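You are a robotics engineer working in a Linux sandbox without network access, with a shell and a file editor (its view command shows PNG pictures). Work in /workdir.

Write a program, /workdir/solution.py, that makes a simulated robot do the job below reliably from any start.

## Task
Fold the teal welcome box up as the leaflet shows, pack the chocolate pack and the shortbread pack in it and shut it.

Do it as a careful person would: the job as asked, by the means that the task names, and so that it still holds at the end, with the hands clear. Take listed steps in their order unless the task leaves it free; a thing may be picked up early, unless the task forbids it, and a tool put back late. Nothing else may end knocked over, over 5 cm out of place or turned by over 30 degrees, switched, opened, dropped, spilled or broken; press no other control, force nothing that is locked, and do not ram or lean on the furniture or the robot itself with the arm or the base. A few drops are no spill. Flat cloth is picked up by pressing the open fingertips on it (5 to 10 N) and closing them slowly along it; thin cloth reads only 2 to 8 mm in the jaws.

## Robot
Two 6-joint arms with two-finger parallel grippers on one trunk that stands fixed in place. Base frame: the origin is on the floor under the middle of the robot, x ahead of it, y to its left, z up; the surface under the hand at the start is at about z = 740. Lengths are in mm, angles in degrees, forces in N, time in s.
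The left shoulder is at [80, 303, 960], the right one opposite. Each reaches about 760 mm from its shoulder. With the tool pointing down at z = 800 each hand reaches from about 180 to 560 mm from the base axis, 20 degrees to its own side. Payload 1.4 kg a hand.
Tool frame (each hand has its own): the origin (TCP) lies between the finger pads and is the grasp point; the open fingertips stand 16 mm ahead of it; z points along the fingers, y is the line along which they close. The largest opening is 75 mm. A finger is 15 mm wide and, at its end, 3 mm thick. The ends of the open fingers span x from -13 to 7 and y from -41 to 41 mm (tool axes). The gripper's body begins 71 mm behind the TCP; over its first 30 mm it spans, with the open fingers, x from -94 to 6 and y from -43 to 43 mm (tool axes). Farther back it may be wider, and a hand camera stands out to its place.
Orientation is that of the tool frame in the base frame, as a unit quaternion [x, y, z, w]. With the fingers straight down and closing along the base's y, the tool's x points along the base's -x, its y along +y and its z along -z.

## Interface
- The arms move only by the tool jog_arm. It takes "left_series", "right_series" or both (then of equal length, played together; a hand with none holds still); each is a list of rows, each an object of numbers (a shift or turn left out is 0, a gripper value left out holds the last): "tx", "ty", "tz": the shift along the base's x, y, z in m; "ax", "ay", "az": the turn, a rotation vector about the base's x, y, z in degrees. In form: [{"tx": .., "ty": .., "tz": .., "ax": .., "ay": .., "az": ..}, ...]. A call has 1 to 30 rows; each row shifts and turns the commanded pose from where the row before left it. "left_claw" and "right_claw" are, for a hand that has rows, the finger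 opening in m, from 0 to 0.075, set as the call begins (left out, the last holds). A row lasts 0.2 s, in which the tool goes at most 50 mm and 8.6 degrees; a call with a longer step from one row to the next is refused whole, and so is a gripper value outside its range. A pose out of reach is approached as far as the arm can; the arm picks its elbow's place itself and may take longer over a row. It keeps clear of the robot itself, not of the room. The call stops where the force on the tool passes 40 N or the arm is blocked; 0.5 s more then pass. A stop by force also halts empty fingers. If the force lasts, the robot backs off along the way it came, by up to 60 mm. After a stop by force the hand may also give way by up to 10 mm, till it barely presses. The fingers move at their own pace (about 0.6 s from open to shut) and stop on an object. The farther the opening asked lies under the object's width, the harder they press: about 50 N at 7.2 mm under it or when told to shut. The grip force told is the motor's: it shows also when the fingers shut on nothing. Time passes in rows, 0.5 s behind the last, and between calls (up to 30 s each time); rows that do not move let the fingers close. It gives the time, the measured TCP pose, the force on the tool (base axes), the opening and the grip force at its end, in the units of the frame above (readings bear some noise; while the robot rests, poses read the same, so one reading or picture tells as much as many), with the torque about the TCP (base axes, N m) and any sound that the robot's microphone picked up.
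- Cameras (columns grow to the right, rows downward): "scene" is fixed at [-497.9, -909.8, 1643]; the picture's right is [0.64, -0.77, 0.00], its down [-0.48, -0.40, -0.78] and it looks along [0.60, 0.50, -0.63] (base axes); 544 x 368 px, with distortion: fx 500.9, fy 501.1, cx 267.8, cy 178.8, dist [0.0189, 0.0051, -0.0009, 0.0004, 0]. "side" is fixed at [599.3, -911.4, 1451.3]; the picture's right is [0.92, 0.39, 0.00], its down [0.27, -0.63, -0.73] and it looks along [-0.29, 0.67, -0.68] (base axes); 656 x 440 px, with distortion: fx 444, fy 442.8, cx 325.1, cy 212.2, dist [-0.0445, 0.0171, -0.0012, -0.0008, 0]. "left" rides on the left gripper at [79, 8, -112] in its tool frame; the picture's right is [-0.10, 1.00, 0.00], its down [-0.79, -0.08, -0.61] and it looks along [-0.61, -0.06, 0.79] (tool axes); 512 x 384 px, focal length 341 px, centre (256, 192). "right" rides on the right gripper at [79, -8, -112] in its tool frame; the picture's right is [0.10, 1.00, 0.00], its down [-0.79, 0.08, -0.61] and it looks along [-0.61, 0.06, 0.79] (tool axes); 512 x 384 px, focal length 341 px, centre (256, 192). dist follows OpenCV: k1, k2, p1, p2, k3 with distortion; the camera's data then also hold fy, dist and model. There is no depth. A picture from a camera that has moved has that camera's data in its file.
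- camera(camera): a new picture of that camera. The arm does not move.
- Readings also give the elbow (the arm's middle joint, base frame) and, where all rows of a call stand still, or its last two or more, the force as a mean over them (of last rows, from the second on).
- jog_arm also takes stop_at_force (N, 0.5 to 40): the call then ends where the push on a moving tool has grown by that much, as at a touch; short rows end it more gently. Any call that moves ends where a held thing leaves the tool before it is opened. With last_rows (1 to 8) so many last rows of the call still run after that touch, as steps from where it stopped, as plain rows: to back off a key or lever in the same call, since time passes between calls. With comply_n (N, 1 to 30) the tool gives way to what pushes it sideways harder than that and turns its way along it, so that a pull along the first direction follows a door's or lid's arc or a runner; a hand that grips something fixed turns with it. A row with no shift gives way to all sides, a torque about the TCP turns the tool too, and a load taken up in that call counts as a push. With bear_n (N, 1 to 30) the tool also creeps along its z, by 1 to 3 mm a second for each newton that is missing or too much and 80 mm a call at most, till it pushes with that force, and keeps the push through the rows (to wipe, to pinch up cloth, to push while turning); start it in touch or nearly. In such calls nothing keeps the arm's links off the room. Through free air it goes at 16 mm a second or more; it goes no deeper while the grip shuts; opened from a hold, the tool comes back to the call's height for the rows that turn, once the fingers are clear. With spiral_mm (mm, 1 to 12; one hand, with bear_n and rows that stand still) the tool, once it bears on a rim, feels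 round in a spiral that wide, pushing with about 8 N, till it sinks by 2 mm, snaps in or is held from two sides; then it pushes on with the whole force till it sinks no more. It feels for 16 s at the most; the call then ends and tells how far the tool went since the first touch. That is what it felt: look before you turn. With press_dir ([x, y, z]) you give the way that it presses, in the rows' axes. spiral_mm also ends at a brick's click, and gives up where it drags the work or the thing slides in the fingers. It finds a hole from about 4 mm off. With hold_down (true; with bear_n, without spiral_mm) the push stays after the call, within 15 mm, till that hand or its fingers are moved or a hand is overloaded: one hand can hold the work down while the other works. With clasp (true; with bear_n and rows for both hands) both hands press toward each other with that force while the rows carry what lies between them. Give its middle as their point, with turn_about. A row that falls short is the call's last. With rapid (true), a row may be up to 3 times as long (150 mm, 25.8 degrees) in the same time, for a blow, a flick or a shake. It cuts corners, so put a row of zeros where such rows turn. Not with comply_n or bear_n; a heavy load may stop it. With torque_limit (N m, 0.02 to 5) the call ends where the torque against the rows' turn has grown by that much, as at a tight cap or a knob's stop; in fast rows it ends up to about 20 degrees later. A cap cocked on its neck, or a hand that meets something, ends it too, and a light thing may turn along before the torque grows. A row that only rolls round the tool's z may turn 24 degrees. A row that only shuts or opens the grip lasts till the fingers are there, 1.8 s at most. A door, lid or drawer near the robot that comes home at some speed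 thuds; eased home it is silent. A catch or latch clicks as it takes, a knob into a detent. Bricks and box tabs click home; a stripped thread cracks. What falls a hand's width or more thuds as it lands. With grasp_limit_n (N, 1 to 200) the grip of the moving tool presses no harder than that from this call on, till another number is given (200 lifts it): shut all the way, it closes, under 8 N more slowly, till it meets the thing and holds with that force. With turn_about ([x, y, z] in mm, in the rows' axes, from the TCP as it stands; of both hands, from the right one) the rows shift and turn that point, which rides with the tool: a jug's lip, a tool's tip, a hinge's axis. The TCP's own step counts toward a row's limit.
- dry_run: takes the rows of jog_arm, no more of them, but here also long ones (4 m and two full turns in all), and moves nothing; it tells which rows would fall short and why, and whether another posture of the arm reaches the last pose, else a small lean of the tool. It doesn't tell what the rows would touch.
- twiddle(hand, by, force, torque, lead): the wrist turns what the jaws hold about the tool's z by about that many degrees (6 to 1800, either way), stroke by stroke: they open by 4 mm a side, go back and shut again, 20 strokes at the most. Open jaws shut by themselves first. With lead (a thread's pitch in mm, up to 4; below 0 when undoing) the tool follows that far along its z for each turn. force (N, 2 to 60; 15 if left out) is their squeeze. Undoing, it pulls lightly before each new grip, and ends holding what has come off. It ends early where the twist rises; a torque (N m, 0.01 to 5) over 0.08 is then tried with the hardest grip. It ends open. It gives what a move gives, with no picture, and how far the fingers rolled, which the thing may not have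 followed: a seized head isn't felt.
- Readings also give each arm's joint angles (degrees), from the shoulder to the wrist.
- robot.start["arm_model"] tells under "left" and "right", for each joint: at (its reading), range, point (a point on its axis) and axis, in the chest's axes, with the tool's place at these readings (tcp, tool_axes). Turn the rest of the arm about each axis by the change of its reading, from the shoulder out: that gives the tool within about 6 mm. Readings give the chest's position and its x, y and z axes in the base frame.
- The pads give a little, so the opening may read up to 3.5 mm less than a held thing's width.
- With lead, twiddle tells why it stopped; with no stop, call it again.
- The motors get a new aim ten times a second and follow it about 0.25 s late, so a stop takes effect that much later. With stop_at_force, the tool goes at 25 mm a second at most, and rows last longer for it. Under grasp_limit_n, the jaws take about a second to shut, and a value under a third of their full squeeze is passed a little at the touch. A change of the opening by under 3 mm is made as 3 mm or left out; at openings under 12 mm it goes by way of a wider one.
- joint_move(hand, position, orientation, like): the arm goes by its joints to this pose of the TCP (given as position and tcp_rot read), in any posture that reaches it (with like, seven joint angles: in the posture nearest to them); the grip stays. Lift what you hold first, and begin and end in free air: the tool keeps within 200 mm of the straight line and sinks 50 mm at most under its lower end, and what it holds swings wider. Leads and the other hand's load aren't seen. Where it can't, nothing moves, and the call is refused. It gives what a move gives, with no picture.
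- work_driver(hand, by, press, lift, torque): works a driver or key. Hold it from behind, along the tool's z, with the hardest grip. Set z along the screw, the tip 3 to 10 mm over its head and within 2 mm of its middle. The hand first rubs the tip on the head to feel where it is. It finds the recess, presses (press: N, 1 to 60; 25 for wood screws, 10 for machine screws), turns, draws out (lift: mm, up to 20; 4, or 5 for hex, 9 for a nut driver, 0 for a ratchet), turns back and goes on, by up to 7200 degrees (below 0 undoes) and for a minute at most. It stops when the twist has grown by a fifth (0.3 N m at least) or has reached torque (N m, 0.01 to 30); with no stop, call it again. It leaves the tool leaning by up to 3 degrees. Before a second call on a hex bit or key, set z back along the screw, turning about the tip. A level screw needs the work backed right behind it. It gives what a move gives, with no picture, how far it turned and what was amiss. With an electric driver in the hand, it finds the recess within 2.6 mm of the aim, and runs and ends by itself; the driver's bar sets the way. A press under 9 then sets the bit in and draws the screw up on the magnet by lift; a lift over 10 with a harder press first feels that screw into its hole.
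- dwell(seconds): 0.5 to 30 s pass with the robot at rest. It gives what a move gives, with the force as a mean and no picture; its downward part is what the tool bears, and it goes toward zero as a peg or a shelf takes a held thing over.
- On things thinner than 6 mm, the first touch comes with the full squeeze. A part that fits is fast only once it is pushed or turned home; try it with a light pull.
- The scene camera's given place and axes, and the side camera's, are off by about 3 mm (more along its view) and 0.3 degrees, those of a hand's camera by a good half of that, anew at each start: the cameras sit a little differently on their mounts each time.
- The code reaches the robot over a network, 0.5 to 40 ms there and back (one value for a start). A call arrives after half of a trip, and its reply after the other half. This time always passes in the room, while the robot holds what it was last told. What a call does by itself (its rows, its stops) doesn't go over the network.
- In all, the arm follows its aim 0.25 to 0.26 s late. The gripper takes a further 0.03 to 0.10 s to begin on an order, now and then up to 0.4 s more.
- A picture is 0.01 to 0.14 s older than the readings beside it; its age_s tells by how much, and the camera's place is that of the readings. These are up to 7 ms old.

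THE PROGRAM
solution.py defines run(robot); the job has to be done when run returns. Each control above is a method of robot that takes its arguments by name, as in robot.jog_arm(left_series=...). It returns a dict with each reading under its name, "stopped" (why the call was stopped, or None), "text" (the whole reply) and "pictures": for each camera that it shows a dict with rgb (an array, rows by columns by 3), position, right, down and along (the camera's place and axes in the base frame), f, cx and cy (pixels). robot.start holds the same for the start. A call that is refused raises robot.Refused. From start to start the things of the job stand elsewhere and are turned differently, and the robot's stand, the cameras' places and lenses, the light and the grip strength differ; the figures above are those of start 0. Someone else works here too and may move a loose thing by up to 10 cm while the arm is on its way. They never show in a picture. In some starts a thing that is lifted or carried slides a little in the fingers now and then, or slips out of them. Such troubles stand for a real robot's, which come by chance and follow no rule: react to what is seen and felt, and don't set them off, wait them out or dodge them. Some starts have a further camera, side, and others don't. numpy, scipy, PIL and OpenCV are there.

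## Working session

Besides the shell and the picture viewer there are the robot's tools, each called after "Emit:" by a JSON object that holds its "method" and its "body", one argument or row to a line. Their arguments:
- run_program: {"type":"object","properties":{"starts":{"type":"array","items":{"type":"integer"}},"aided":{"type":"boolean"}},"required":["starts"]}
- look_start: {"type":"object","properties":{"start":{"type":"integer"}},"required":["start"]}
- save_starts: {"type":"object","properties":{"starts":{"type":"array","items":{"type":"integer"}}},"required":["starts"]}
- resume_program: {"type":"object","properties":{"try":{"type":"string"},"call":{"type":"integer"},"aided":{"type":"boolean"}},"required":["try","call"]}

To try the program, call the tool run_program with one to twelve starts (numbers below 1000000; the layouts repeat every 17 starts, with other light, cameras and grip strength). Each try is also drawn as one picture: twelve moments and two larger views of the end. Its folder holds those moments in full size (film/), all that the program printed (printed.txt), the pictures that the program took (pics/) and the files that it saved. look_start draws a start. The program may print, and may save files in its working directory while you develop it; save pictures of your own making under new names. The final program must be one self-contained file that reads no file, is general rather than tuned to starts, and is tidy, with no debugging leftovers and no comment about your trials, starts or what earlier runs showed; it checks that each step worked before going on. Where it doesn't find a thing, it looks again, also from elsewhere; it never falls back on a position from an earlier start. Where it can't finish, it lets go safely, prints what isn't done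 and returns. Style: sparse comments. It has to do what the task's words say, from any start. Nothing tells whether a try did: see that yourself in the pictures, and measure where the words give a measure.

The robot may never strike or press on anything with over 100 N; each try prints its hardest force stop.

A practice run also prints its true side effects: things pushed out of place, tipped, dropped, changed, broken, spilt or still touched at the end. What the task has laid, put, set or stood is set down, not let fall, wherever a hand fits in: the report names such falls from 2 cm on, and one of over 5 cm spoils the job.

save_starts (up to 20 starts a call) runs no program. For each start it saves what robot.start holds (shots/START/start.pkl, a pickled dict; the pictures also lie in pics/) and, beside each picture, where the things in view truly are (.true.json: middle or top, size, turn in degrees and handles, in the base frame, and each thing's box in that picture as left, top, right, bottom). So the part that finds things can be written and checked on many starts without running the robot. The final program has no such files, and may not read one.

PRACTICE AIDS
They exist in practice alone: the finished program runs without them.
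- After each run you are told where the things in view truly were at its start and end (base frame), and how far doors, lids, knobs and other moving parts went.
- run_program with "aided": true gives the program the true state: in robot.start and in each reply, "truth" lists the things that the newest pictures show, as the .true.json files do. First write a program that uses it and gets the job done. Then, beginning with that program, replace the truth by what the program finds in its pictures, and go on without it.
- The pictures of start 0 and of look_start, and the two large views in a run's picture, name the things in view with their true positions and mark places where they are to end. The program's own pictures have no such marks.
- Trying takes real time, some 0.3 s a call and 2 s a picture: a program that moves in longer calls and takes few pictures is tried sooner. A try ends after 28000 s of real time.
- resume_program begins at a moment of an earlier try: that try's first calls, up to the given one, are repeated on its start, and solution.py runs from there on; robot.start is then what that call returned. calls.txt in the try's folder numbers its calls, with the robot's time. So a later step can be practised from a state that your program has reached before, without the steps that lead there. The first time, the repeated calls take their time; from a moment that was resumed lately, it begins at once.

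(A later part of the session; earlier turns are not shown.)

Emit:
{"method": "run_program", "body": {
  "starts": [5100,5101,5102,5103,5104,5105,5106,5107,5108,5109,5113,5116],
  "aided": true
}}

```text
start 5100: the program ran to its end; ended at 3094 s after 1480 calls; force stops 2, the hardest at 40 N; side effects: none; picture: runs/099_start5100/film.png
truly, at the start (base frame, mm): teal welcome box middle [335.0, -311.0, 741.0], turned 161.0 degrees; chocolate pack middle [460.0, -28.0, 749.0], turned -41.0 degrees; teal welcome box inside top [334.0, -313.0, 743.0], turned 161.0 degrees; shortbread pack middle [263.0, 21.0, 750.0], turned -44.0 degrees; teal welcome box right side middle [225.0, -272.0, 741.0], turned to 0.0 degrees (shut 90.0, open 0.0); teal welcome box right back ear middle [190.0, -372.0, 741.0], turned to 0.0 degrees (shut 90.0, open 0.0); teal welcome box back wall middle [300.0, -411.0, 741.0], turned to -0.0 degrees (shut 90.0, open 0.0); teal welcome box right front ear middle [261.0, -171.0, 741.0], turned to -0.0 degrees (shut 90.0, open 0.0); teal welcome box front wall middle [370.0, -211.0, 741.0], turned to -0.0 degrees (shut 90.0, open 0.0); teal welcome box wall top middle [380.0, -185.0, 741.0], turned to -0.0 degrees (shut 90.0, open 0.0); teal welcome box inner wall middle [389.0, -159.0, 741.0], turned to 0.0 degrees (shut 90.0, open 0.0); teal welcome box left side middle [445.0, -350.0, 741.0], turned to 0.0 degrees (shut 90.0, open 0.0); teal welcome box right lid wing middle [165.0, -474.0, 741.0], turned to 0.0 degrees (shut 90.0, open 0.0); teal welcome box lid middle [266.0, -507.0, 741.0], turned to 0.0 degrees (shut 90.0, open 0.0); teal welcome box left back ear middle [409.0, -449.0, 741.0], turned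 to 0.0 degrees (shut 90.0, open 0.0); teal welcome box left front ear middle [480.0, -248.0, 741.0], turned to -0.0 degrees (shut 90.0, open 0.0)
truly, at the end (base frame, mm): teal welcome box middle [399.0, 15.0, 741.0], turned -170.0 degrees; chocolate pack middle [433.0, 17.0, 752.0], turned -80.0 degrees; teal welcome box inside top [399.0, 13.0, 743.0], turned -170.0 degrees; shortbread pack middle [363.0, 0.0, 753.0], turned -79.0 degrees; teal welcome box wall top middle [385.0, 92.0, 791.0], turned to 87.5 degrees (shut 90.0, open 0.0); leaflet middle [644.0, -350.0, 873.0], turned -108.0 degrees; teal welcome box front wall middle [384.0, 95.0, 766.0], turned to 89.4 degrees (shut 90.0, open 0.0); teal welcome box right front ear middle [323.0, 81.0, 766.0], turned to 89.6 degrees (shut 90.0, open 0.0); teal welcome box inner wall middle [386.0, 88.0, 767.0], turned to 91.8 degrees (shut 90.0, open 0.0); teal welcome box lid flap middle [386.0, 84.0, 765.0], turned to 85.8 degrees (shut 90.0, open 0.0); teal welcome box right back ear middle [350.0, -74.0, 766.0], turned to 89.7 degrees (shut 90.0, open 0.0); teal welcome box back wall middle [414.0, -66.0, 766.0], turned to 88.2 degrees (shut 90.0, open 0.0); pump stand middle [408.0, 780.0, 777.0], turned -90.0 degrees
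truly, parts that move: teal welcome box right side turns from 90 (shut) to 0 (open) degrees: 0 at the start, 0 to 127.1 on the way, 89.6 at the end; teal welcome box right back ear turns from 90 (shut) to 0 (open) degrees: 0 at the start, -1 to 141.2 on the way, 89.7 at the end; teal welcome box back wall turns from 90 (shut) to 0 (open) degrees: -0 at the start, -1.5 to 88.8 on the way, 88.2 at the end; teal welcome box right front ear turns from 90 (shut) to 0 (open) degrees: -0 at the start, -0 to 140.8 on the way, 89.6 at the end; teal welcome box front wall turns from 90 (shut) to 0 (open) degrees: -0 at the start, -0.2 to 93.7 on the way, 89.4 at the end; teal welcome box wall top turns from 90 (shut) to 0 (open) degrees: -0 at the start, -11.2 to 91.7 on the way, 87.5 at the end; teal welcome box inner wall turns from 90 (shut) to 0 (open) degrees: 0 at the start, -0.2 to 126.7 on the way, 91.8 at the end; teal welcome box left side turns from 90 (shut) to 0 (open) degrees: 0 at the start, 0 to 139.2 on the way, 89.5 at the end

start 5101: the program ran to its end; ended at 3368 s after 1824 calls; force stops 1, the hardest at 40 N; side effects: none; picture: runs/099_start5101/film.png
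truly, at the start (base frame, mm): teal welcome box middle [432.0, -23.0, 741.0], turned -169.0 degrees; chocolate pack middle [491.0, 357.0, 749.0], turned 123.0 degrees; teal welcome box inside top [432.0, -24.0, 743.0], turned -169.0 degrees; shortbread pack middle [310.0, 301.0, 750.0], turned -127.0 degrees; teal welcome box right lid wing middle [369.0, -250.0, 741.0], turned to 0.0 degrees (shut 90.0, open 0.0); teal welcome box lid flap middle [492.0, -320.0, 741.0], turned to 0.0 degrees (shut 90.0, open 0.0); teal welcome box lid middle [472.0, -226.0, 741.0], turned to 0.0 degrees (shut 90.0, open 0.0); teal welcome box inner wall middle [400.0, 136.0, 741.0], turned to 0.0 degrees (shut 90.0, open 0.0); teal welcome box right back ear middle [339.0, -149.0, 741.0], turned to 0.0 degrees (shut 90.0, open 0.0); teal welcome box wall top middle [405.0, 109.0, 741.0], turned to -0.0 degrees (shut 90.0, open 0.0); teal welcome box front wall middle [411.0, 82.0, 741.0], turned to -0.0 degrees (shut 90.0, open 0.0); teal welcome box back wall middle [453.0, -127.0, 741.0], turned to -0.0 degrees (shut 90.0, open 0.0); teal welcome box left front ear middle [524.0, 106.0, 741.0], turned to -0.0 degrees (shut 90.0, open 0.0); teal welcome box right front ear middle [297.0, 60.0, 741.0], turned to -0.0 degrees (shut 90.0, open 0.0); teal welcome box left lid wing middle [577.0, -208.0, 741.0], turned to 0.0 degrees (shut 90.0, open 0.0); teal welcome box right side middle [318.0, -45.0, 741.0], turned to 0.0 degrees (shut 90.0, open 0.0)
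truly, at the end (base frame, mm): teal welcome box middle [398.0, 18.0, 741.0], turned -171.0 degrees; chocolate pack middle [432.0, 20.0, 752.0], turned 99.0 degrees; teal welcome box inside top [398.0, 16.0, 743.0], turned -171.0 degrees; shortbread pack middle [362.0, 7.0, 753.0], turned 100.0 degrees; teal welcome box wall top middle [386.0, 95.0, 791.0], turned to 88.1 degrees (shut 90.0, open 0.0); teal welcome box right front ear middle [324.0, 85.0, 766.0], turned to 89.6 degrees (shut 90.0, open 0.0); teal welcome box front wall middle [385.0, 98.0, 766.0], turned to 89.4 degrees (shut 90.0, open 0.0); teal welcome box right back ear middle [347.0, -70.0, 766.0], turned to 89.5 degrees (shut 90.0, open 0.0); teal welcome box inner wall middle [387.0, 92.0, 767.0], turned to 91.4 degrees (shut 90.0, open 0.0); teal welcome box lid flap middle [387.0, 87.0, 764.0], turned to 84.4 degrees (shut 90.0, open 0.0); teal welcome box left front ear middle [448.0, 105.0, 766.0], turned to 89.6 degrees (shut 90.0, open 0.0); teal welcome box back wall middle [411.0, -64.0, 766.0], turned to 87.6 degrees (shut 90.0, open 0.0); teal welcome box left back ear middle [473.0, -50.0, 766.0], turned to 89.4 degrees (shut 90.0, open 0.0); teal welcome box right lid wing middle [312.0, -1.0, 768.0], turned to 87.9 degrees (shut 90.0, open 0.0)
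truly, parts that move: teal welcome box right lid wing turns from 90 (shut) to 0 (open) degrees: 0 at the start, 0 to 150.5 on the way, 87.9 at the end; teal welcome box lid flap turns from 90 (shut) to 0 (open) degrees: 0 at the start, -2 to 109 on the way, 84.4 at the end; teal welcome box lid turns from 90 (shut) to 0 (open) degrees: 0 at the start, -9 to 94.9 on the way, 94.9 at the end; teal welcome box inner wall turns from 90 (shut) to 0 (open) degrees: 0 at the start, -0.4 to 125.5 on the way, 91.4 at the end; teal welcome box right back ear turns from 90 (shut) to 0 (open) degrees: 0 at the start, -0.4 to 141.5 on the way, 89.5 at the end; teal welcome box wall top turns from 90 (shut) to 0 (open) degrees: -0 at the start, -0.2 to 89.1 on the way, 88.1 at the end; teal welcome box front wall turns from 90 (shut) to 0 (open) degrees: -0 at the start, -1.1 to 91.7 on the way, 89.4 at the end; teal welcome box back wall turns from 90 (shut) to 0 (open) degrees: -0 at the start, -0.9 to 90.5 on the way, 87.6 at the end

start 5102: the program ran to its end; ended at 2472 s after 1186 calls; force stops 0; side effects: none; picture: runs/099_start5102/film.png
truly, at the start (base frame, mm): teal welcome box middle [427.0, -183.0, 741.0], turned 157.0 degrees; chocolate pack middle [610.0, 145.0, 749.0], turned 57.0 degrees; teal welcome box inside top [426.0, -185.0, 743.0], turned 157.0 degrees; shortbread pack middle [475.0, 169.0, 750.0], turned -95.0 degrees; teal welcome box lid flap middle [307.0, -462.0, 741.0], turned to 0.0 degrees (shut 90.0, open 0.0); teal welcome box lid middle [345.0, -373.0, 741.0], turned to -0.0 degrees (shut 90.0, open 0.0); teal welcome box right lid wing middle [246.0, -335.0, 741.0], turned to 0.0 degrees (shut 90.0,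 open 0.0); teal welcome box left lid wing middle [441.0, -418.0, 741.0], turned to 0.0 degrees (shut 90.0, open 0.0); teal welcome box back wall middle [385.0, -281.0, 741.0], turned to -0.0 degrees (shut 90.0, open 0.0); teal welcome box right back ear middle [278.0, -234.0, 741.0], turned to 0.0 degrees (shut 90.0, open 0.0); teal welcome box left back ear middle [491.0, -326.0, 741.0], turned to 0.0 degrees (shut 90.0, open 0.0); teal welcome box right side middle [320.0, -137.0, 741.0], turned to 0.0 degrees (shut 90.0, open 0.0); teal welcome box left side middle [533.0, -229.0, 741.0], turned to 0.0 degrees (shut 90.0, open 0.0)
truly, at the end (base frame, mm): teal welcome box middle [398.0, 16.0, 741.0], turned -170.0 degrees; chocolate pack middle [434.0, 18.0, 752.0], turned -80.0 degrees; teal welcome box inside top [398.0, 14.0, 743.0], turned -170.0 degrees; shortbread pack middle [358.0, 7.0, 753.0], turned 100.0 degrees; teal welcome box wall top middle [384.0, 93.0, 791.0], turned to 89.1 degrees (shut 90.0, open 0.0); teal welcome box front wall middle [384.0, 97.0, 766.0], turned to 89.4 degrees (shut 90.0, open 0.0); teal welcome box right back ear middle [348.0, -72.0, 766.0], turned to 89.5 degrees (shut 90.0, open 0.0); teal welcome box right front ear middle [323.0, 83.0, 766.0], turned to 89.6 degrees (shut 90.0, open 0.0); teal welcome box inner wall middle [385.0, 90.0, 767.0], turned to 90.1 degrees (shut 90.0, open 0.0); teal welcome box lid flap middle [386.0, 85.0, 764.0], turned to 84.9 degrees (shut 90.0, open 0.0); teal welcome box left front ear middle [446.0, 104.0, 766.0], turned to 89.6 degrees (shut 90.0, open 0.0); teal welcome box back wall middle [412.0, -65.0, 766.0], turned to 87.6 degrees (shut 90.0, open 0.0); teal welcome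 box left back ear middle [474.0, -50.0, 766.0], turned to 89.4 degrees (shut 90.0, open 0.0); teal welcome box right lid wing middle [312.0, -4.0, 768.0], turned to 87.9 degrees (shut 90.0, open 0.0)
truly, parts that move: teal welcome box lid flap turns from 90 (shut) to 0 (open) degrees: 0 at the start, -2.7 to 112.7 on the way, 84.9 at the end; teal welcome box lid turns from 90 (shut) to 0 (open) degrees: -0 at the start, -8.9 to 94.8 on the way, 94.8 at the end; teal welcome box right lid wing turns from 90 (shut) to 0 (open) degrees: 0 at the start, 0 to 144.5 on the way, 87.9 at the end; teal welcome box left lid wing turns from 90 (shut) to 0 (open) degrees: 0 at the start, 0 to 152.3 on the way, 89.2 at the end; teal welcome box back wall turns from 90 (shut) to 0 (open) degrees: -0 at the start, -1.6 to 90.5 on the way, 87.6 at the end; teal welcome box right back ear turns from 90 (shut) to 0 (open) degrees: 0 at the start, -0.7 to 143 on the way, 89.5 at the end; teal welcome box left back ear turns from 90 (shut) to 0 (open) degrees: 0 at the start, -6.4 to 141.7 on the way, 89.4 at the end; teal welcome box right side turns from 90 (shut) to 0 (open) degrees: 0 at the start, 0 to 126.8 on the way, 89.7 at the end

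start 5103: the program ran to its end; ended at 2673 s after 1286 calls; force stops 1, the hardest at 40 N; side effects: none; picture: runs/099_start5103/film.png
truly, at the start (base frame, mm): teal welcome box middle [265.0, -176.0, 741.0], turned 147.0 degrees; chocolate pack middle [357.0, 145.0, 749.0], turned 165.0 degrees; teal welcome box inside top [264.0, -177.0, 743.0], turned 147.0 degrees; shortbread pack middle [207.0, 174.0, 750.0], turned 28.0 degrees; teal welcome box left front ear middle [420.0, -148.0, 741.0], turned to -0.0 degrees (shut 90.0, open 0.0); teal welcome box left side middle [363.0, -238.0, 741.0], turned to 0.0 degrees (shut 90.0, open 0.0); teal welcome box front wall middle [322.0, -86.0, 741.0], turned to -0.0 degrees (shut 90.0, open 0.0); teal welcome box wall top middle [337.0, -63.0, 741.0], turned to -0.0 degrees (shut 90.0, open 0.0); teal welcome box inner wall middle [352.0, -40.0, 741.0], turned to -0.0 degrees (shut 90.0, open 0.0); teal welcome box left back ear middle [305.0, -327.0, 741.0], turned to 0.0 degrees (shut 90.0, open 0.0); teal welcome box back wall middle [207.0, -266.0, 741.0], turned to -0.0 degrees (shut 90.0, open 0.0); teal welcome box right front ear middle [225.0, -23.0, 741.0], turned to -0.0 degrees (shut 90.0, open 0.0); teal welcome box right side middle [167.0, -113.0, 741.0], turned to 0.0 degrees (shut 90.0, open 0.0); leaflet middle [622.0, -258.0, 873.0], turned -88.0 degrees; teal welcome box left lid wing middle [241.0, -410.0, 741.0], turned to 0.0 degrees (shut 90.0, open 0.0); teal welcome box lid middle [153.0, -351.0, 741.0], turned to -0.0 degrees (shut 90.0, open 0.0)
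truly, at the end (base frame, mm): teal welcome box middle [396.0, 3.0, 741.0], turned -170.0 degrees; chocolate pack middle [430.0, 6.0, 752.0], turned 99.0 degrees; teal welcome box inside top [396.0, 2.0, 743.0], turned -170.0 degrees; shortbread pack middle [360.0, -6.0, 753.0], turned -80.0 degrees; teal welcome box wall top middle [382.0, 81.0, 791.0], turned to 87.3 degrees (shut 90.0, open 0.0); leaflet middle [623.0, -258.0, 873.0], turned -88.0 degrees; teal welcome box right back ear middle [346.0, -85.0, 766.0], turned to 89.5 degrees (shut 90.0, open 0.0); teal welcome box front wall middle [382.0, 84.0, 766.0], turned to 89.4 degrees (shut 90.0, open 0.0); teal welcome box inner wall middle [383.0, 77.0, 767.0], turned to 91.9 degrees (shut 90.0, open 0.0); teal welcome box back wall middle [410.0, -78.0, 766.0], turned to 87.6 degrees (shut 90.0, open 0.0); teal welcome box lid flap middle [384.0, 72.0, 764.0], turned to 85.1 degrees (shut 90.0, open 0.0); teal welcome box left front ear middle [444.0, 91.0, 766.0], turned to 89.6 degrees (shut 90.0, open 0.0); teal welcome box left back ear middle [472.0, -63.0, 766.0], turned to 89.6 degrees (shut 90.0, open 0.0); teal welcome box right lid wing middle [310.0, -16.0, 769.0], turned to 88.2 degrees (shut 90.0, open 0.0); teal welcome box right side middle [305.0, -12.0, 766.0], turned to 89.6 degrees (shut 90.0, open 0.0)
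truly, parts that move: teal welcome box left front ear turns from 90 (shut) to 0 (open) degrees: -0 at the start, -0.6 to 132.5 on the way, 89.6 at the end; teal welcome box left side turns from 90 (shut) to 0 (open) degrees: 0 at the start, 0 to 135 on the way, 89.6 at the end; teal welcome box front wall turns from 90 (shut) to 0 (open) degrees: -0 at the start, -1.5 to 94.8 on the way, 89.4 at the end; teal welcome box wall top turns from 90 (shut) to 0 (open) degrees: -0 at the start, -0.2 to 90.9 on the way, 87.3 at the end; teal welcome box inner wall turns from 90 (shut) to 0 (open) degrees: -0 at the start, -0.4 to 132.6 on the way, 91.9 at the end; teal welcome box left back ear turns from 90 (shut) to 0 (open) degrees: 0 at the start, -0.6 to 142 on the way, 89.6 at the end; teal welcome box back wall turns from 90 (shut) to 0 (open) degrees: -0 at the start, -1.9 to 89.1 on the way, 87.6 at the end; teal welcome box right front ear turns from 90 (shut) to 0 (open) degrees: -0 at the start, -0.6 to 141.9 on the way, 89.6 at the end

start 5104: the program ran to its end; ended at 2219 s after 1160 calls; force stops 0; side effects: none; picture: runs/099_start5104/film.png
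truly, at the start (base frame, mm): teal welcome box middle [427.0, -196.0, 741.0], turned -169.0 degrees; chocolate pack middle [655.0, 51.0, 749.0], turned -86.0 degrees; teal welcome box inside top [427.0, -198.0, 743.0], turned -169.0 degrees; shortbread pack middle [401.0, 183.0, 750.0], turned -120.0 degrees; teal welcome box right side middle [313.0, -218.0, 741.0], turned to 0.0 degrees (shut 90.0, open 0.0); teal welcome box right back ear middle [332.0, -322.0, 741.0], turned to 0.0 degrees (shut 90.0, open 0.0); teal welcome box right front ear middle [293.0, -112.0, 741.0], turned to -0.0 degrees (shut 90.0, open 0.0); teal welcome box back wall middle [446.0, -301.0, 741.0], turned to -0.0 degrees (shut 90.0, open 0.0); teal welcome box front wall middle [407.0, -92.0, 741.0], turned to -0.0 degrees (shut 90.0, open 0.0); teal welcome box wall top middle [402.0, -65.0, 741.0], turned to -0.0 degrees (shut 90.0, open 0.0); teal welcome box right lid wing middle [361.0, -423.0, 741.0], turned to 0.0 degrees (shut 90.0, open 0.0); teal welcome box inner wall middle [397.0, -38.0, 741.0], turned to 0.0 degrees (shut 90.0, open 0.0); teal welcome box lid middle [465.0, -400.0, 741.0], turned to 0.0 degrees (shut 90.0, open 0.0); teal welcome box left side middle [541.0, -175.0, 741.0], turned to 0.0 degrees (shut 90.0, open 0.0); teal welcome box left back ear middle [560.0, -279.0, 741.0], turned to 0.0 degrees (shut 90.0, open 0.0); teal welcome box left front ear middle [521.0, -70.0, 741.0], turned to -0.0 degrees (shut 90.0, open 0.0)
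truly, at the end (base frame, mm): teal welcome box middle [401.0, 9.0, 741.0], turned -172.0 degrees; chocolate pack middle [433.0, 9.0, 752.0], turned -82.0 degrees; teal welcome box inside top [401.0, 8.0, 743.0], turned -172.0 degrees; shortbread pack middle [362.0, 0.0, 753.0], turned 98.0 degrees; teal welcome box wall top middle [390.0, 87.0, 791.0], turned to 89.0 degrees (shut 90.0, open 0.0); teal welcome box right back ear middle [349.0, -78.0, 766.0], turned to 89.4 degrees (shut 90.0, open 0.0); teal welcome box front wall middle [389.0, 90.0, 766.0], turned to 89.5 degrees (shut 90.0, open 0.0); teal welcome box right front ear middle [328.0, 78.0, 766.0], turned to 89.6 degrees (shut 90.0, open 0.0); teal welcome box inner wall middle [390.0, 84.0, 767.0], turned to 91.3 degrees (shut 90.0, open 0.0); teal welcome box lid flap middle [391.0, 79.0, 764.0], turned to 83.5 degrees (shut 90.0, open 0.0); teal welcome box left front ear middle [451.0, 96.0, 766.0], turned to 89.6 degrees (shut 90.0, open 0.0); teal welcome box back wall middle [413.0, -72.0, 766.0], turned to 87.6 degrees (shut 90.0, open 0.0); teal welcome box left back ear middle [476.0, -59.0, 766.0], turned to 89.4 degrees (shut 90.0, open 0.0); teal welcome box right lid wing middle [315.0, -8.0, 768.0], turned to 87.9 degrees (shut 90.0, open 0.0)
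truly, parts that move: teal welcome box right side turns from 90 (shut) to 0 (open) degrees: 0 at the start, 0 to 127.6 on the way, 89.7 at the end; teal welcome box right back ear turns from 90 (shut) to 0 (open) degrees: 0 at the start, -1.7 to 141.1 on the way, 89.4 at the end; teal welcome box right front ear turns from 90 (shut) to 0 (open) degrees: -0 at the start, -0.8 to 141.3 on the way, 89.6 at the end; teal welcome box back wall turns from 90 (shut) to 0 (open) degrees: -0 at the start, -1.3 to 90.5 on the way, 87.6 at the end; teal welcome box front wall turns from 90 (shut) to 0 (open) degrees: -0 at the start, -1.3 to 91.6 on the way, 89.5 at the end; teal welcome box wall top turns from 90 (shut) to 0 (open) degrees: -0 at the start, -0.2 to 90 on the way, 89 at the end; teal welcome box right lid wing turns from 90 (shut) to 0 (open) degrees: 0 at the start, 0 to 143.7 on the way, 87.9 at the end; teal welcome box inner wall turns from 90 (shut) to 0 (open) degrees: 0 at the start, -1.1 to 123.2 on the way, 91.3 at the end

start 5105: the program ran to its end; ended at 2240 s after 1141 calls; force stops 0; side effects: none; picture: runs/099_start5105/film.png
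truly, at the start (base frame, mm): teal welcome box middle [496.0, -5.0, 741.0], turned -175.0 degrees; chocolate pack middle [496.0, 297.0, 749.0], turned -41.0 degrees; teal welcome box inside top [496.0, -7.0, 743.0], turned -175.0 degrees; shortbread pack middle [353.0, 258.0, 750.0], turned -127.0 degrees; teal welcome box right back ear middle [389.0, -120.0, 741.0], turned to 0.0 degrees (shut 90.0, open 0.0); teal welcome box right side middle [380.0, -15.0, 741.0], turned to 0.0 degrees (shut 90.0, open 0.0); teal welcome box right lid wing middle [407.0, -223.0, 741.0], turned to 0.0 degrees (shut 90.0, open 0.0); teal welcome box right front ear middle [372.0, 93.0, 741.0], turned to -0.0 degrees (shut 90.0, open 0.0); teal welcome box back wall middle [504.0, -111.0, 741.0], turned to -0.0 degrees (shut 90.0, open 0.0); teal welcome box lid middle [512.0, -212.0, 741.0], turned to 0.0 degrees (shut 90.0, open 0.0); teal welcome box front wall middle [487.0, 101.0, 741.0], turned to -0.0 degrees (shut 90.0, open 0.0); teal welcome box wall top middle [485.0, 128.0, 741.0], turned to -0.0 degrees (shut 90.0, open 0.0); teal welcome box inner wall middle [483.0, 156.0, 741.0], turned to 0.0 degrees (shut 90.0, open 0.0); teal welcome box left back ear middle [620.0, -102.0, 741.0], turned to 0.0 degrees (shut 90.0, open 0.0); teal welcome box left side middle [612.0, 4.0, 741.0], turned to 0.0 degrees (shut 90.0, open 0.0); teal welcome box lid flap middle [520.0, -308.0, 741.0], turned to 0.0 degrees (shut 90.0, open 0.0)
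truly, at the end (base frame, mm): teal welcome box middle [401.0, 18.0, 741.0], turned -171.0 degrees; chocolate pack middle [437.0, 19.0, 752.0], turned -81.0 degrees; teal welcome box inside top [401.0, 17.0, 743.0], turned -171.0 degrees; shortbread pack middle [364.0, 10.0, 753.0], turned 99.0 degrees; teal welcome box wall top middle [389.0, 96.0, 791.0], turned to 89.2 degrees (shut 90.0, open 0.0); teal welcome box front wall middle [388.0, 99.0, 766.0], turned to 89.5 degrees (shut 90.0, open 0.0); teal welcome box right front ear middle [327.0, 86.0, 766.0], turned to 89.6 degrees (shut 90.0, open 0.0); teal welcome box right back ear middle [350.0, -69.0, 766.0], turned to 89.4 degrees (shut 90.0, open 0.0); teal welcome box inner wall middle [389.0, 93.0, 766.0], turned to 91.1 degrees (shut 90.0, open 0.0); teal welcome box lid flap middle [390.0, 88.0, 764.0], turned to 83.5 degrees (shut 90.0, open 0.0); teal welcome box left front ear middle [450.0, 106.0, 766.0], turned to 89.6 degrees (shut 90.0, open 0.0); teal welcome box back wall middle [414.0, -63.0, 766.0], turned to 87.6 degrees (shut 90.0, open 0.0); teal welcome box left back ear middle [476.0, -49.0, 766.0], turned to 89.4 degrees (shut 90.0, open 0.0); teal welcome box right lid wing middle [316.0, 0.0, 768.0], turned to 90.9 degrees (shut 90.0, open 0.0)
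truly, parts that move: teal welcome box right back ear turns from 90 (shut) to 0 (open) degrees: 0 at the start, -1.5 to 141.1 on the way, 89.4 at the end; teal welcome box right side turns from 90 (shut) to 0 (open) degrees: 0 at the start, 0 to 127.2 on the way, 89.7 at the end; teal welcome box right lid wing turns from 90 (shut) to 0 (open) degrees: 0 at the start, 0 to 154.7 on the way, 90.9 at the end; teal welcome box right front ear turns from 90 (shut) to 0 (open) degrees: -0 at the start, -0.9 to 140 on the way, 89.6 at the end; teal welcome box back wall turns from 90 (shut) to 0 (open) degrees: -0 at the start, -2.1 to 90.5 on the way, 87.6 at the end; teal welcome box lid turns from 90 (shut) to 0 (open) degrees: 0 at the start, -6.1 to 94.9 on the way, 94.9 at the end; teal welcome box front wall turns from 90 (shut) to 0 (open) degrees: -0 at the start, -1.5 to 93.9 on the way, 89.5 at the end; teal welcome box wall top turns from 90 (shut) to 0 (open) degrees: -0 at the start, -0.2 to 91.6 on the way, 89.2 at the end

start 5106: the program ran to its end; ended at 2135 s after 1073 calls; force stops 0; side effects: none; picture: runs/099_start5106/film.png
truly, at the start (base frame, mm): teal welcome box middle [456.0, -232.0, 741.0], turned 168.0 degrees; chocolate pack middle [531.0, 44.0, 749.0], turned 75.0 degrees; teal welcome box inside top [455.0, -234.0, 743.0], turned 168.0 degrees; shortbread pack middle [354.0, 217.0, 750.0], turned -177.0 degrees; teal welcome box right side middle [342.0, -208.0, 741.0], turned to 0.0 degrees (shut 90.0, open 0.0); teal welcome box right back ear middle [320.0, -311.0, 741.0], turned to 0.0 degrees (shut 90.0, open 0.0); teal welcome box right front ear middle [365.0, -103.0, 741.0], turned to -0.0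 degrees (shut 90.0, open 0.0); teal welcome box back wall middle [434.0, -336.0, 741.0], turned to -0.0 degrees (shut 90.0, open 0.0); teal welcome box right lid wing middle [308.0, -416.0, 741.0], turned to 0.0 degrees (shut 90.0, open 0.0); teal welcome box front wall middle [478.0, -128.0, 741.0], turned to -0.0 degrees (shut 90.0, open 0.0); teal welcome box wall top middle [484.0, -101.0, 741.0], turned to -0.0 degrees (shut 90.0, open 0.0); teal welcome box lid middle [412.0, -435.0, 741.0], turned to 0.0 degrees (shut 90.0, open 0.0); teal welcome box inner wall middle [489.0, -74.0, 741.0], turned to 0.0 degrees (shut 90.0, open 0.0); teal welcome box left side middle [569.0, -256.0, 741.0], turned to 0.0 degrees (shut 90.0, open 0.0); teal welcome box left back ear middle [547.0, -360.0, 741.0], turned to 0.0 degrees (shut 90.0, open 0.0); teal welcome box left front ear middle [592.0, -151.0, 741.0], turned to -0.0 degrees (shut 90.0, open 0.0)
truly, at the end (base frame, mm): teal welcome box middle [400.0, 1.0, 741.0], turned -171.0 degrees; chocolate pack middle [435.0, 2.0, 752.0], turned 98.0 degrees; teal welcome box inside top [400.0, -1.0, 743.0], turned -171.0 degrees; shortbread pack middle [364.0, -8.0, 753.0], turned 99.0 degrees; teal welcome box wall top middle [388.0, 78.0, 791.0], turned to 87.5 degrees (shut 90.0, open 0.0); teal welcome box right back ear middle [349.0, -87.0, 766.0], turned to 89.4 degrees (shut 90.0, open 0.0); teal welcome box right front ear middle [326.0, 69.0, 766.0], turned to 89.6 degrees (shut 90.0, open 0.0); teal welcome box front wall middle [387.0, 81.0, 766.0], turned to 89.4 degrees (shut 90.0, open 0.0); teal welcome box inner wall middle [389.0, 74.0, 767.0], turned to 91.7 degrees (shut 90.0, open 0.0); teal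 welcome box lid flap middle [389.0, 70.0, 764.0], turned to 85.0 degrees (shut 90.0, open 0.0); teal welcome box back wall middle [413.0, -81.0, 766.0], turned to 87.7 degrees (shut 90.0, open 0.0); teal welcome box left front ear middle [450.0, 88.0, 766.0], turned to 89.6 degrees (shut 90.0, open 0.0); teal welcome box left back ear middle [475.0, -67.0, 766.0], turned to 89.4 degrees (shut 90.0, open 0.0); teal welcome box right lid wing middle [315.0, -17.0, 768.0], turned to 90.0 degrees (shut 90.0, open 0.0); teal welcome box right side middle [309.0, -13.0, 766.0], turned to 89.6 degrees (shut 90.0, open 0.0)
truly, parts that move: teal welcome box right side turns from 90 (shut) to 0 (open) degrees: 0 at the start, 0 to 126.9 on the way, 89.6 at the end; teal welcome box right back ear turns from 90 (shut) to 0 (open) degrees: 0 at the start, -1 to 141.6 on the way, 89.4 at the end; teal welcome box right front ear turns from 90 (shut) to 0 (open) degrees: -0 at the start, -0.8 to 142.1 on the way, 89.6 at the end; teal welcome box back wall turns from 90 (shut) to 0 (open) degrees: -0 at the start, -1.7 to 90.5 on the way, 87.7 at the end; teal welcome box right lid wing turns from 90 (shut) to 0 (open) degrees: 0 at the start, 0 to 153.1 on the way, 90 at the end; teal welcome box front wall turns from 90 (shut) to 0 (open) degrees: -0 at the start, -1.7 to 91.7 on the way, 89.4 at the end; teal welcome box wall top turns from 90 (shut) to 0 (open) degrees: -0 at the start, -0.2 to 90.4 on the way, 87.5 at the end; teal welcome box lid turns from 90 (shut) to 0 (open) degrees: 0 at the start, -9.4 to 94.8 on the way, 94.7 at the end

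start 5107: the program ran to its end; ended at 2074 s after 1047 calls; force stops 0; side effects: none; picture: runs/099_start5107/film.png
truly, at the start (base frame, mm): teal welcome box middle [308.0, -10.0, 741.0], turned -153.0 degrees; chocolate pack middle [421.0, 267.0, 749.0], turned 93.0 degrees; teal welcome box inside top [309.0, -12.0, 743.0], turned -153.0 degrees; shortbread pack middle [294.0, 238.0, 750.0], turned 8.0 degrees; teal welcome box right side middle [205.0, -63.0, 741.0], turned to 0.0 degrees (shut 90.0, open 0.0); teal welcome box back wall middle [357.0, -104.0, 741.0], turned to -0.0 degrees (shut 90.0, open 0.0); teal welcome box right back ear middle [254.0, -157.0, 741.0], turned to 0.0 degrees (shut 90.0, open 0.0); teal welcome box front wall middle [259.0, 84.0, 741.0], turned to -0.0 degrees (shut 90.0, open 0.0); teal welcome box wall top middle [246.0, 109.0, 741.0], turned to -0.0 degrees (shut 90.0, open 0.0); teal welcome box left side middle [411.0, 43.0, 741.0], turned to 0.0 degrees (shut 90.0, open 0.0); teal welcome box inner wall middle [234.0, 133.0, 741.0], turned to 0.0 degrees (shut 90.0, open 0.0); teal welcome box left back ear middle [459.0, -51.0, 741.0], turned to 0.0 degrees (shut 90.0, open 0.0); teal welcome box left front ear middle [361.0, 139.0, 741.0], turned to -0.0 degrees (shut 90.0, open 0.0); teal welcome box lid middle [403.0, -194.0, 741.0], turned to 0.0 degrees (shut 90.0, open 0.0); teal welcome box right lid wing middle [311.0, -246.0, 741.0], turned to 0.0 degrees (shut 90.0, open 0.0); teal welcome box left lid wing middle [499.0, -148.0, 741.0], turned to 0.0 degrees (shut 90.0, open 0.0)
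truly, at the end (base frame, mm): teal welcome box middle [393.0, 10.0, 741.0], turned -171.0 degrees; chocolate pack middle [428.0, 11.0, 752.0], turned 98.0 degrees; teal welcome box inside top [393.0, 8.0, 743.0], turned -171.0 degrees; shortbread pack middle [357.0, -2.0, 753.0], turned -81.0 degrees; teal welcome box wall top middle [380.0, 88.0, 791.0], turned to 87.5 degrees (shut 90.0, open 0.0); teal welcome box front wall middle [380.0, 91.0, 766.0], turned to 89.4 degrees (shut 90.0, open 0.0); teal welcome box inner wall middle [381.0, 84.0, 767.0], turned to 91.7 degrees (shut 90.0, open 0.0); teal welcome box right back ear middle [342.0, -77.0, 766.0], turned to 90.2 degrees (shut 90.0, open 0.0); teal welcome box lid flap middle [382.0, 80.0, 764.0], turned to 85.5 degrees (shut 90.0, open 0.0); teal welcome box left front ear middle [442.0, 97.0, 766.0], turned to 89.6 degrees (shut 90.0, open 0.0); teal welcome box back wall middle [406.0, -71.0, 766.0], turned to 88.1 degrees (shut 90.0, open 0.0)
truly, parts that move: teal welcome box right side turns from 90 (shut) to 0 (open) degrees: 0 at the start, 0 to 127.7 on the way, 89.6 at the end; teal welcome box back wall turns from 90 (shut) to 0 (open) degrees: -0 at the start, -1.5 to 90.5 on the way, 88.1 at the end; teal welcome box right back ear turns from 90 (shut) to 0 (open) degrees: 0 at the start, -1.3 to 141.4 on the way, 90.2 at the end; teal welcome box front wall turns from 90 (shut) to 0 (open) degrees: -0 at the start, -2 to 91.5 on the way, 89.4 at the end; teal welcome box wall top turns from 90 (shut) to 0 (open) degrees: -0 at the start, -0.2 to 90.8 on the way, 87.5 at the end; teal welcome box left side turns from 90 (shut) to 0 (open) degrees: 0 at the start, 0 to 139.2 on the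 way, 89.6 at the end; teal welcome box inner wall turns from 90 (shut) to 0 (open) degrees: 0 at the start, -0.5 to 123.1 on the way, 91.7 at the end; teal welcome box left back ear turns from 90 (shut) to 0 (open) degrees: 0 at the start, -6.8 to 141.7 on the way, 89.5 at the end

start 5108: the program ran to its end; ended at 3275 s after 1656 calls; force stops 2, the hardest at 40 N; side effects: none; picture: runs/099_start5108/film.png
truly, at the start (base frame, mm): teal welcome box middle [451.0, -62.0, 741.0], turned -155.0 degrees; chocolate pack middle [506.0, 180.0, 749.0], turned 103.0 degrees; teal welcome box inside top [452.0, -63.0, 743.0], turned -155.0 degrees; shortbread pack middle [342.0, 206.0, 750.0], turned -107.0 degrees; teal welcome box inner wall middle [383.0, 85.0, 741.0], turned to 0.0 degrees (shut 90.0, open 0.0); teal welcome box wall top middle [394.0, 60.0, 741.0], turned to -0.0 degrees (shut 90.0, open 0.0); teal welcome box front wall middle [406.0, 35.0, 741.0], turned to -0.0 degrees (shut 90.0, open 0.0); teal welcome box right front ear middle [300.0, -13.0, 741.0], turned to -0.0 degrees (shut 90.0, open 0.0); teal welcome box right lid wing middle [443.0, -297.0, 741.0], turned to 0.0 degrees (shut 90.0, open 0.0); teal welcome box left front ear middle [511.0, 85.0, 741.0], turned to -0.0 degrees (shut 90.0, open 0.0); teal welcome box lid flap middle [579.0, -337.0, 741.0], turned to 0.0 degrees (shut 90.0, open 0.0); teal welcome box right side middle [346.0, -110.0, 741.0], turned to 0.0 degrees (shut 90.0, open 0.0); teal welcome box right back ear middle [390.0, -206.0, 741.0], turned to 0.0 degrees (shut 90.0, open 0.0); teal welcome box lid middle [538.0, -250.0, 741.0], turned to 0.0 degrees (shut 90.0, open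 0.0); teal welcome box left side middle [556.0, -13.0, 741.0], turned to 0.0 degrees (shut 90.0, open 0.0); teal welcome box back wall middle [496.0, -158.0, 741.0], turned to -0.0 degrees (shut 90.0, open 0.0)
truly, at the end (base frame, mm): teal welcome box middle [391.0, 13.0, 741.0], turned -170.0 degrees; chocolate pack middle [427.0, 16.0, 752.0], turned 98.0 degrees; teal welcome box inside top [391.0, 11.0, 743.0], turned -170.0 degrees; shortbread pack middle [355.0, 2.0, 753.0], turned 99.0 degrees; teal welcome box wall top middle [377.0, 90.0, 791.0], turned to 88.7 degrees (shut 90.0, open 0.0); teal welcome box front wall middle [377.0, 93.0, 766.0], turned to 89.4 degrees (shut 90.0, open 0.0); teal welcome box right front ear middle [316.0, 79.0, 766.0], turned to 89.6 degrees (shut 90.0, open 0.0); teal welcome box right back ear middle [342.0, -76.0, 766.0], turned to 89.5 degrees (shut 90.0, open 0.0); teal welcome box inner wall middle [378.0, 86.0, 767.0], turned to 90.5 degrees (shut 90.0, open 0.0); teal welcome box lid flap middle [379.0, 82.0, 764.0], turned to 84.9 degrees (shut 90.0, open 0.0); teal welcome box left front ear middle [439.0, 101.0, 766.0], turned to 89.6 degrees (shut 90.0, open 0.0); teal welcome box back wall middle [406.0, -69.0, 766.0], turned to 87.6 degrees (shut 90.0, open 0.0); teal welcome box right lid wing middle [306.0, -7.0, 768.0], turned to 89.6 degrees (shut 90.0, open 0.0); teal welcome box left back ear middle [468.0, -53.0, 766.0], turned to 89.4 degrees (shut 90.0, open 0.0); teal welcome box right side middle [301.0, -4.0, 766.0], turned to 89.6 degrees (shut 90.0, open 0.0)
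truly, parts that move: teal welcome box inner wall turns from 90 (shut) to 0 (open) degrees: 0 at the start, -0.4 to 129.3 on the way, 90.5 at the end; teal welcome box wall top turns from 90 (shut) to 0 (open) degrees: -0 at the start, -0.3 to 92.6 on the way, 88.7 at the end; teal welcome box front wall turns from 90 (shut) to 0 (open) degrees: -0 at the start, -0.3 to 94 on the way, 89.4 at the end; teal welcome box right front ear turns from 90 (shut) to 0 (open) degrees: -0 at the start, -1.2 to 140.9 on the way, 89.6 at the end; teal welcome box right lid wing turns from 90 (shut) to 0 (open) degrees: 0 at the start, 0 to 153.3 on the way, 89.6 at the end; teal welcome box left front ear turns from 90 (shut) to 0 (open) degrees: -0 at the start, -2.3 to 131.7 on the way, 89.6 at the end; teal welcome box lid flap turns from 90 (shut) to 0 (open) degrees: 0 at the start, -3.5 to 111.4 on the way, 84.9 at the end; teal welcome box right side turns from 90 (shut) to 0 (open) degrees: 0 at the start, 0 to 132.5 on the way, 89.6 at the end

start 5109: the program ran to its end; ended at 2552 s after 1262 calls; force stops 1, the hardest at 40 N; side effects: none; picture: runs/099_start5109/film.png
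truly, at the start (base frame, mm): teal welcome box middle [341.0, -203.0, 741.0], turned -144.0 degrees; chocolate pack middle [433.0, 129.0, 749.0], turned 45.0 degrees; teal welcome box inside top [342.0, -205.0, 743.0], turned -144.0 degrees; shortbread pack middle [259.0, 103.0, 750.0], turned 103.0 degrees; teal welcome box right side middle [247.0, -272.0, 741.0], turned to 0.0 degrees (shut 90.0, open 0.0); teal welcome box back wall middle [403.0, -289.0, 741.0], turned to -0.0 degrees (shut 90.0, open 0.0); teal welcome box right back ear middle [309.0, -357.0, 741.0], turned to 0.0 degrees (shut 90.0, open 0.0); teal welcome box front wall middle [278.0, -118.0, 741.0], turned to -0.0 degrees (shut 90.0, open 0.0); teal welcome box right front ear middle [184.0, -185.0, 741.0], turned to -0.0 degrees (shut 90.0, open 0.0); teal welcome box wall top middle [262.0, -95.0, 741.0], turned to -0.0 degrees (shut 90.0, open 0.0); teal welcome box left side middle [435.0, -135.0, 741.0], turned to 0.0 degrees (shut 90.0, open 0.0); teal welcome box inner wall middle [246.0, -73.0, 741.0], turned to 0.0 degrees (shut 90.0, open 0.0); teal welcome box left back ear middle [497.0, -221.0, 741.0], turned to 0.0 degrees (shut 90.0, open 0.0); teal welcome box lid middle [463.0, -371.0, 741.0], turned to 0.0 degrees (shut 90.0, open 0.0); teal welcome box right lid wing middle [379.0, -436.0, 741.0], turned to 0.0 degrees (shut 90.0, open 0.0); teal welcome box left front ear middle [371.0, -48.0, 741.0], turned to -0.0 degrees (shut 90.0, open 0.0)
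truly, at the end (base frame, mm): teal welcome box middle [395.0, 11.0, 741.0], turned -169.0 degrees; chocolate pack middle [433.0, 13.0, 752.0], turned -78.0 degrees; teal welcome box inside top [396.0, 9.0, 743.0], turned -169.0 degrees; shortbread pack middle [358.0, -1.0, 753.0], turned 100.0 degrees; teal welcome box wall top middle [380.0, 88.0, 791.0], turned to 86.7 degrees (shut 90.0, open 0.0); teal welcome box front wall middle [380.0, 92.0, 766.0], turned to 89.4 degrees (shut 90.0, open 0.0); teal welcome box right front ear middle [319.0, 76.0, 766.0], turned to 89.6 degrees (shut 90.0, open 0.0); teal welcome box inner wall middle [381.0, 84.0, 767.0], turned to 92.5 degrees (shut 90.0, open 0.0); teal welcome box right back ear middle [347.0, -78.0, 766.0], turned to 89.6 degrees (shut 90.0, open 0.0); teal welcome box lid flap middle [382.0, 80.0, 764.0], turned to 85.4 degrees (shut 90.0, open 0.0); teal welcome box back wall middle [411.0, -70.0, 766.0], turned to 87.9 degrees (shut 90.0, open 0.0); teal welcome box right lid wing middle [310.0, -10.0, 768.0], turned to 87.9 degrees (shut 90.0, open 0.0)
truly, parts that move: teal welcome box right side turns from 90 (shut) to 0 (open) degrees: 0 at the start, 0 to 127.5 on the way, 89.6 at the end; teal welcome box back wall turns from 90 (shut) to 0 (open) degrees: -0 at the start, -1.5 to 90.5 on the way, 87.9 at the end; teal welcome box right back ear turns from 90 (shut) to 0 (open) degrees: 0 at the start, -1.6 to 141.8 on the way, 89.6 at the end; teal welcome box front wall turns from 90 (shut) to 0 (open) degrees: -0 at the start, -1.7 to 91.8 on the way, 89.4 at the end; teal welcome box right front ear turns from 90 (shut) to 0 (open) degrees: -0 at the start, -0 to 141.4 on the way, 89.6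 at the end; teal welcome box wall top turns from 90 (shut) to 0 (open) degrees: -0 at the start, -0.2 to 89.4 on the way, 86.7 at the end; teal welcome box left side turns from 90 (shut) to 0 (open) degrees: 0 at the start, 0 to 138.3 on the way, 89.6 at the end; teal welcome box inner wall turns from 90 (shut) to 0 (open) degrees: 0 at the start, -0.7 to 124.3 on the way, 92.5 at the end

start 5113: the program ran to its end; ended at 2431 s after 1200 calls; force stops 0; side effects: none; picture: runs/099_start5113/film.png
truly, at the start (base frame, mm): teal welcome box middle [413.0, -302.0, 741.0], turned 167.0 degrees; chocolate pack middle [485.0, 5.0, 749.0], turned 21.0 degrees; teal welcome box inside top [412.0, -303.0, 743.0], turned 167.0 degrees; shortbread pack middle [347.0, 136.0, 750.0], turned -162.0 degrees; teal welcome box right side middle [300.0, -275.0, 741.0], turned to 0.0 degrees (shut 90.0, open 0.0); teal welcome box right back ear middle [276.0, -378.0, 741.0], turned to 0.0 degrees (shut 90.0, open 0.0); teal welcome box back wall middle [388.0, -405.0, 741.0], turned to -0.0 degrees (shut 90.0, open 0.0); teal welcome box right front ear middle [324.0, -170.0, 741.0], turned to -0.0 degrees (shut 90.0, open 0.0); teal welcome box front wall middle [437.0, -198.0, 741.0], turned to -0.0 degrees (shut 90.0, open 0.0); teal welcome box right lid wing middle [261.0, -482.0, 741.0], turned to 0.0 degrees (shut 90.0, open 0.0); teal welcome box wall top middle [443.0, -171.0, 741.0], turned to -0.0 degrees (shut 90.0, open 0.0); teal welcome box lid middle [365.0, -503.0, 741.0], turned to 0.0 degrees (shut 90.0, open 0.0); teal welcome box left side middle [526.0, -328.0, 741.0], turned to 0.0 degrees (shut 90.0, open 0.0); teal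 welcome box left back ear middle [501.0, -431.0, 741.0], turned to 0.0 degrees (shut 90.0, open 0.0); teal welcome box inner wall middle [450.0, -144.0, 741.0], turned to 0.0 degrees (shut 90.0, open 0.0); teal welcome box left front ear middle [550.0, -224.0, 741.0], turned to -0.0 degrees (shut 90.0, open 0.0)
truly, at the end (base frame, mm): teal welcome box middle [392.0, 16.0, 741.0], turned -170.0 degrees; chocolate pack middle [430.0, 19.0, 752.0], turned -81.0 degrees; teal welcome box inside top [393.0, 14.0, 743.0], turned -170.0 degrees; shortbread pack middle [355.0, 3.0, 753.0], turned 100.0 degrees; teal welcome box wall top middle [379.0, 93.0, 791.0], turned to 87.3 degrees (shut 90.0, open 0.0); teal welcome box front wall middle [379.0, 96.0, 766.0], turned to 89.4 degrees (shut 90.0, open 0.0); teal welcome box right front ear middle [318.0, 83.0, 766.0], turned to 89.6 degrees (shut 90.0, open 0.0); teal welcome box right back ear middle [342.0, -72.0, 766.0], turned to 89.4 degrees (shut 90.0, open 0.0); teal welcome box inner wall middle [380.0, 89.0, 767.0], turned to 91.8 degrees (shut 90.0, open 0.0); teal welcome box lid flap middle [381.0, 85.0, 765.0], turned to 85.2 degrees (shut 90.0, open 0.0); teal welcome box left front ear middle [441.0, 103.0, 766.0], turned to 89.6 degrees (shut 90.0, open 0.0); teal welcome box back wall middle [406.0, -66.0, 766.0], turned to 87.5 degrees (shut 90.0, open 0.0); teal welcome box left back ear middle [469.0, -51.0, 766.0], turned to 89.4 degrees (shut 90.0, open 0.0); teal welcome box right lid wing middle [307.0, -3.0, 769.0], turned to 87.9 degrees (shut 90.0, open 0.0)
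truly, parts that move: teal welcome box right side turns from 90 (shut) to 0 (open) degrees: 0 at the start, 0 to 127.4 on the way, 89.6 at the end; teal welcome box right back ear turns from 90 (shut) to 0 (open) degrees: 0 at the start, 0 to 144.6 on the way, 89.4 at the end; teal welcome box back wall turns from 90 (shut) to 0 (open) degrees: -0 at the start, -1.9 to 89.1 on the way, 87.5 at the end; teal welcome box right front ear turns from 90 (shut) to 0 (open) degrees: -0 at the start, -1.1 to 141 on the way, 89.6 at the end; teal welcome box front wall turns from 90 (shut) to 0 (open) degrees: -0 at the start, -0.5 to 91.9 on the way, 89.4 at the end; teal welcome box right lid wing turns from 90 (shut) to 0 (open) degrees: 0 at the start, 0 to 147.2 on the way, 87.9 at the end; teal welcome box wall top turns from 90 (shut) to 0 (open) degrees: -0 at the start, -0.2 to 89.5 on the way, 87.3 at the end; teal welcome box lid turns from 90 (shut) to 0 (open) degrees: 0 at the start, -11.6 to 94.5 on the way, 94.5 at the end

start 5116: the program ran to its end; ended at 2060 s after 1009 calls; force stops 1, the hardest at 40 N; side effects: none; picture: runs/099_start5116/film.png
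truly, at the start (base frame, mm): teal welcome box middle [403.0, -239.0, 741.0], turned -162.0 degrees; chocolate pack middle [327.0, -1.0, 749.0], turned -12.0 degrees; teal welcome box inside top [403.0, -240.0, 743.0], turned -162.0 degrees; shortbread pack middle [451.0, 173.0, 750.0], turned 132.0 degrees; teal welcome box front wall middle [370.0, -137.0, 741.0], turned to -0.0 degrees (shut 90.0, open 0.0); teal welcome box wall top middle [361.0, -111.0, 741.0], turned to -0.0 degrees (shut 90.0, open 0.0); teal welcome box right front ear middle [259.0, -172.0, 741.0], turned to -0.0 degrees (shut 90.0, open 0.0); teal welcome box right side middle [292.0, -275.0, 741.0], turned to 0.0 degrees (shut 90.0, open 0.0); teal welcome box inner wall middle [353.0, -85.0, 741.0], turned to 0.0 degrees (shut 90.0, open 0.0); teal welcome box left front ear middle [480.0, -100.0, 741.0], turned to -0.0 degrees (shut 90.0, open 0.0); teal welcome box left side middle [513.0, -203.0, 741.0], turned to 0.0 degrees (shut 90.0, open 0.0); teal welcome box back wall middle [436.0, -340.0, 741.0], turned to -0.0 degrees (shut 90.0, open 0.0); teal welcome box right back ear middle [325.0, -375.0, 741.0], turned to 0.0 degrees (shut 90.0, open 0.0); teal welcome box left back ear middle [546.0, -303.0, 741.0], turned to 0.0 degrees (shut 90.0, open 0.0); teal welcome box lid middle [467.0, -436.0, 741.0], turned to 0.0 degrees (shut 90.0, open 0.0); teal welcome box right lid wing middle [367.0, -471.0, 741.0], turned to 0.0 degrees (shut 90.0, open 0.0)
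truly, at the end (base frame, mm): teal welcome box middle [403.0, 12.0, 741.0], turned -171.0 degrees; chocolate pack middle [437.0, 16.0, 752.0], turned -81.0 degrees; teal welcome box inside top [403.0, 10.0, 743.0], turned -171.0 degrees; shortbread pack middle [364.0, 3.0, 753.0], turned 99.0 degrees; teal welcome box wall top middle [391.0, 89.0, 791.0], turned to 88.1 degrees (shut 90.0, open 0.0); teal welcome box front wall middle [390.0, 92.0, 766.0], turned to 89.4 degrees (shut 90.0, open 0.0); teal welcome box right front ear middle [329.0, 79.0, 766.0], turned to 89.6 degrees (shut 90.0, open 0.0); teal welcome box inner wall middle [391.0, 85.0, 767.0], turned to 91.3 degrees (shut 90.0, open 0.0); teal welcome box right back ear middle [352.0, -76.0, 766.0], turned to 89.4 degrees (shut 90.0, open 0.0); teal welcome box lid flap middle [392.0, 81.0, 764.0], turned to 84.6 degrees (shut 90.0, open 0.0); teal welcome box back wall middle [416.0, -70.0, 766.0], turned to 87.6 degrees (shut 90.0, open 0.0)
truly, parts that move: teal welcome box front wall turns from 90 (shut) to 0 (open) degrees: -0 at the start, -0.3 to 91 on the way, 89.4 at the end; teal welcome box wall top turns from 90 (shut) to 0 (open) degrees: -0 at the start, -0.1 to 90.2 on the way, 88.1 at the end; teal welcome box right front ear turns from 90 (shut) to 0 (open) degrees: -0 at the start, -2.5 to 141.3 on the way, 89.6 at the end; teal welcome box right side turns from 90 (shut) to 0 (open) degrees: 0 at the start, 0 to 135.7 on the way, 89.6 at the end; teal welcome box inner wall turns from 90 (shut) to 0 (open) degrees: 0 at the start, -1 to 123.9 on the way, 91.3 at the end; teal welcome box left front ear turns from 90 (shut) to 0 (open) degrees: -0 at the start, -7.2 to 132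 on the way, 89.6 at the end; teal welcome box left side turns from 90 (shut) to 0 (open) degrees: 0 at the start, 0 to 139.6 on the way, 89.6 at the end; teal welcome box back wall turns from 90 (shut) to 0 (open) degrees: -0 at the start, -1.5 to 90.5 on the way, 87.6 at the end
```

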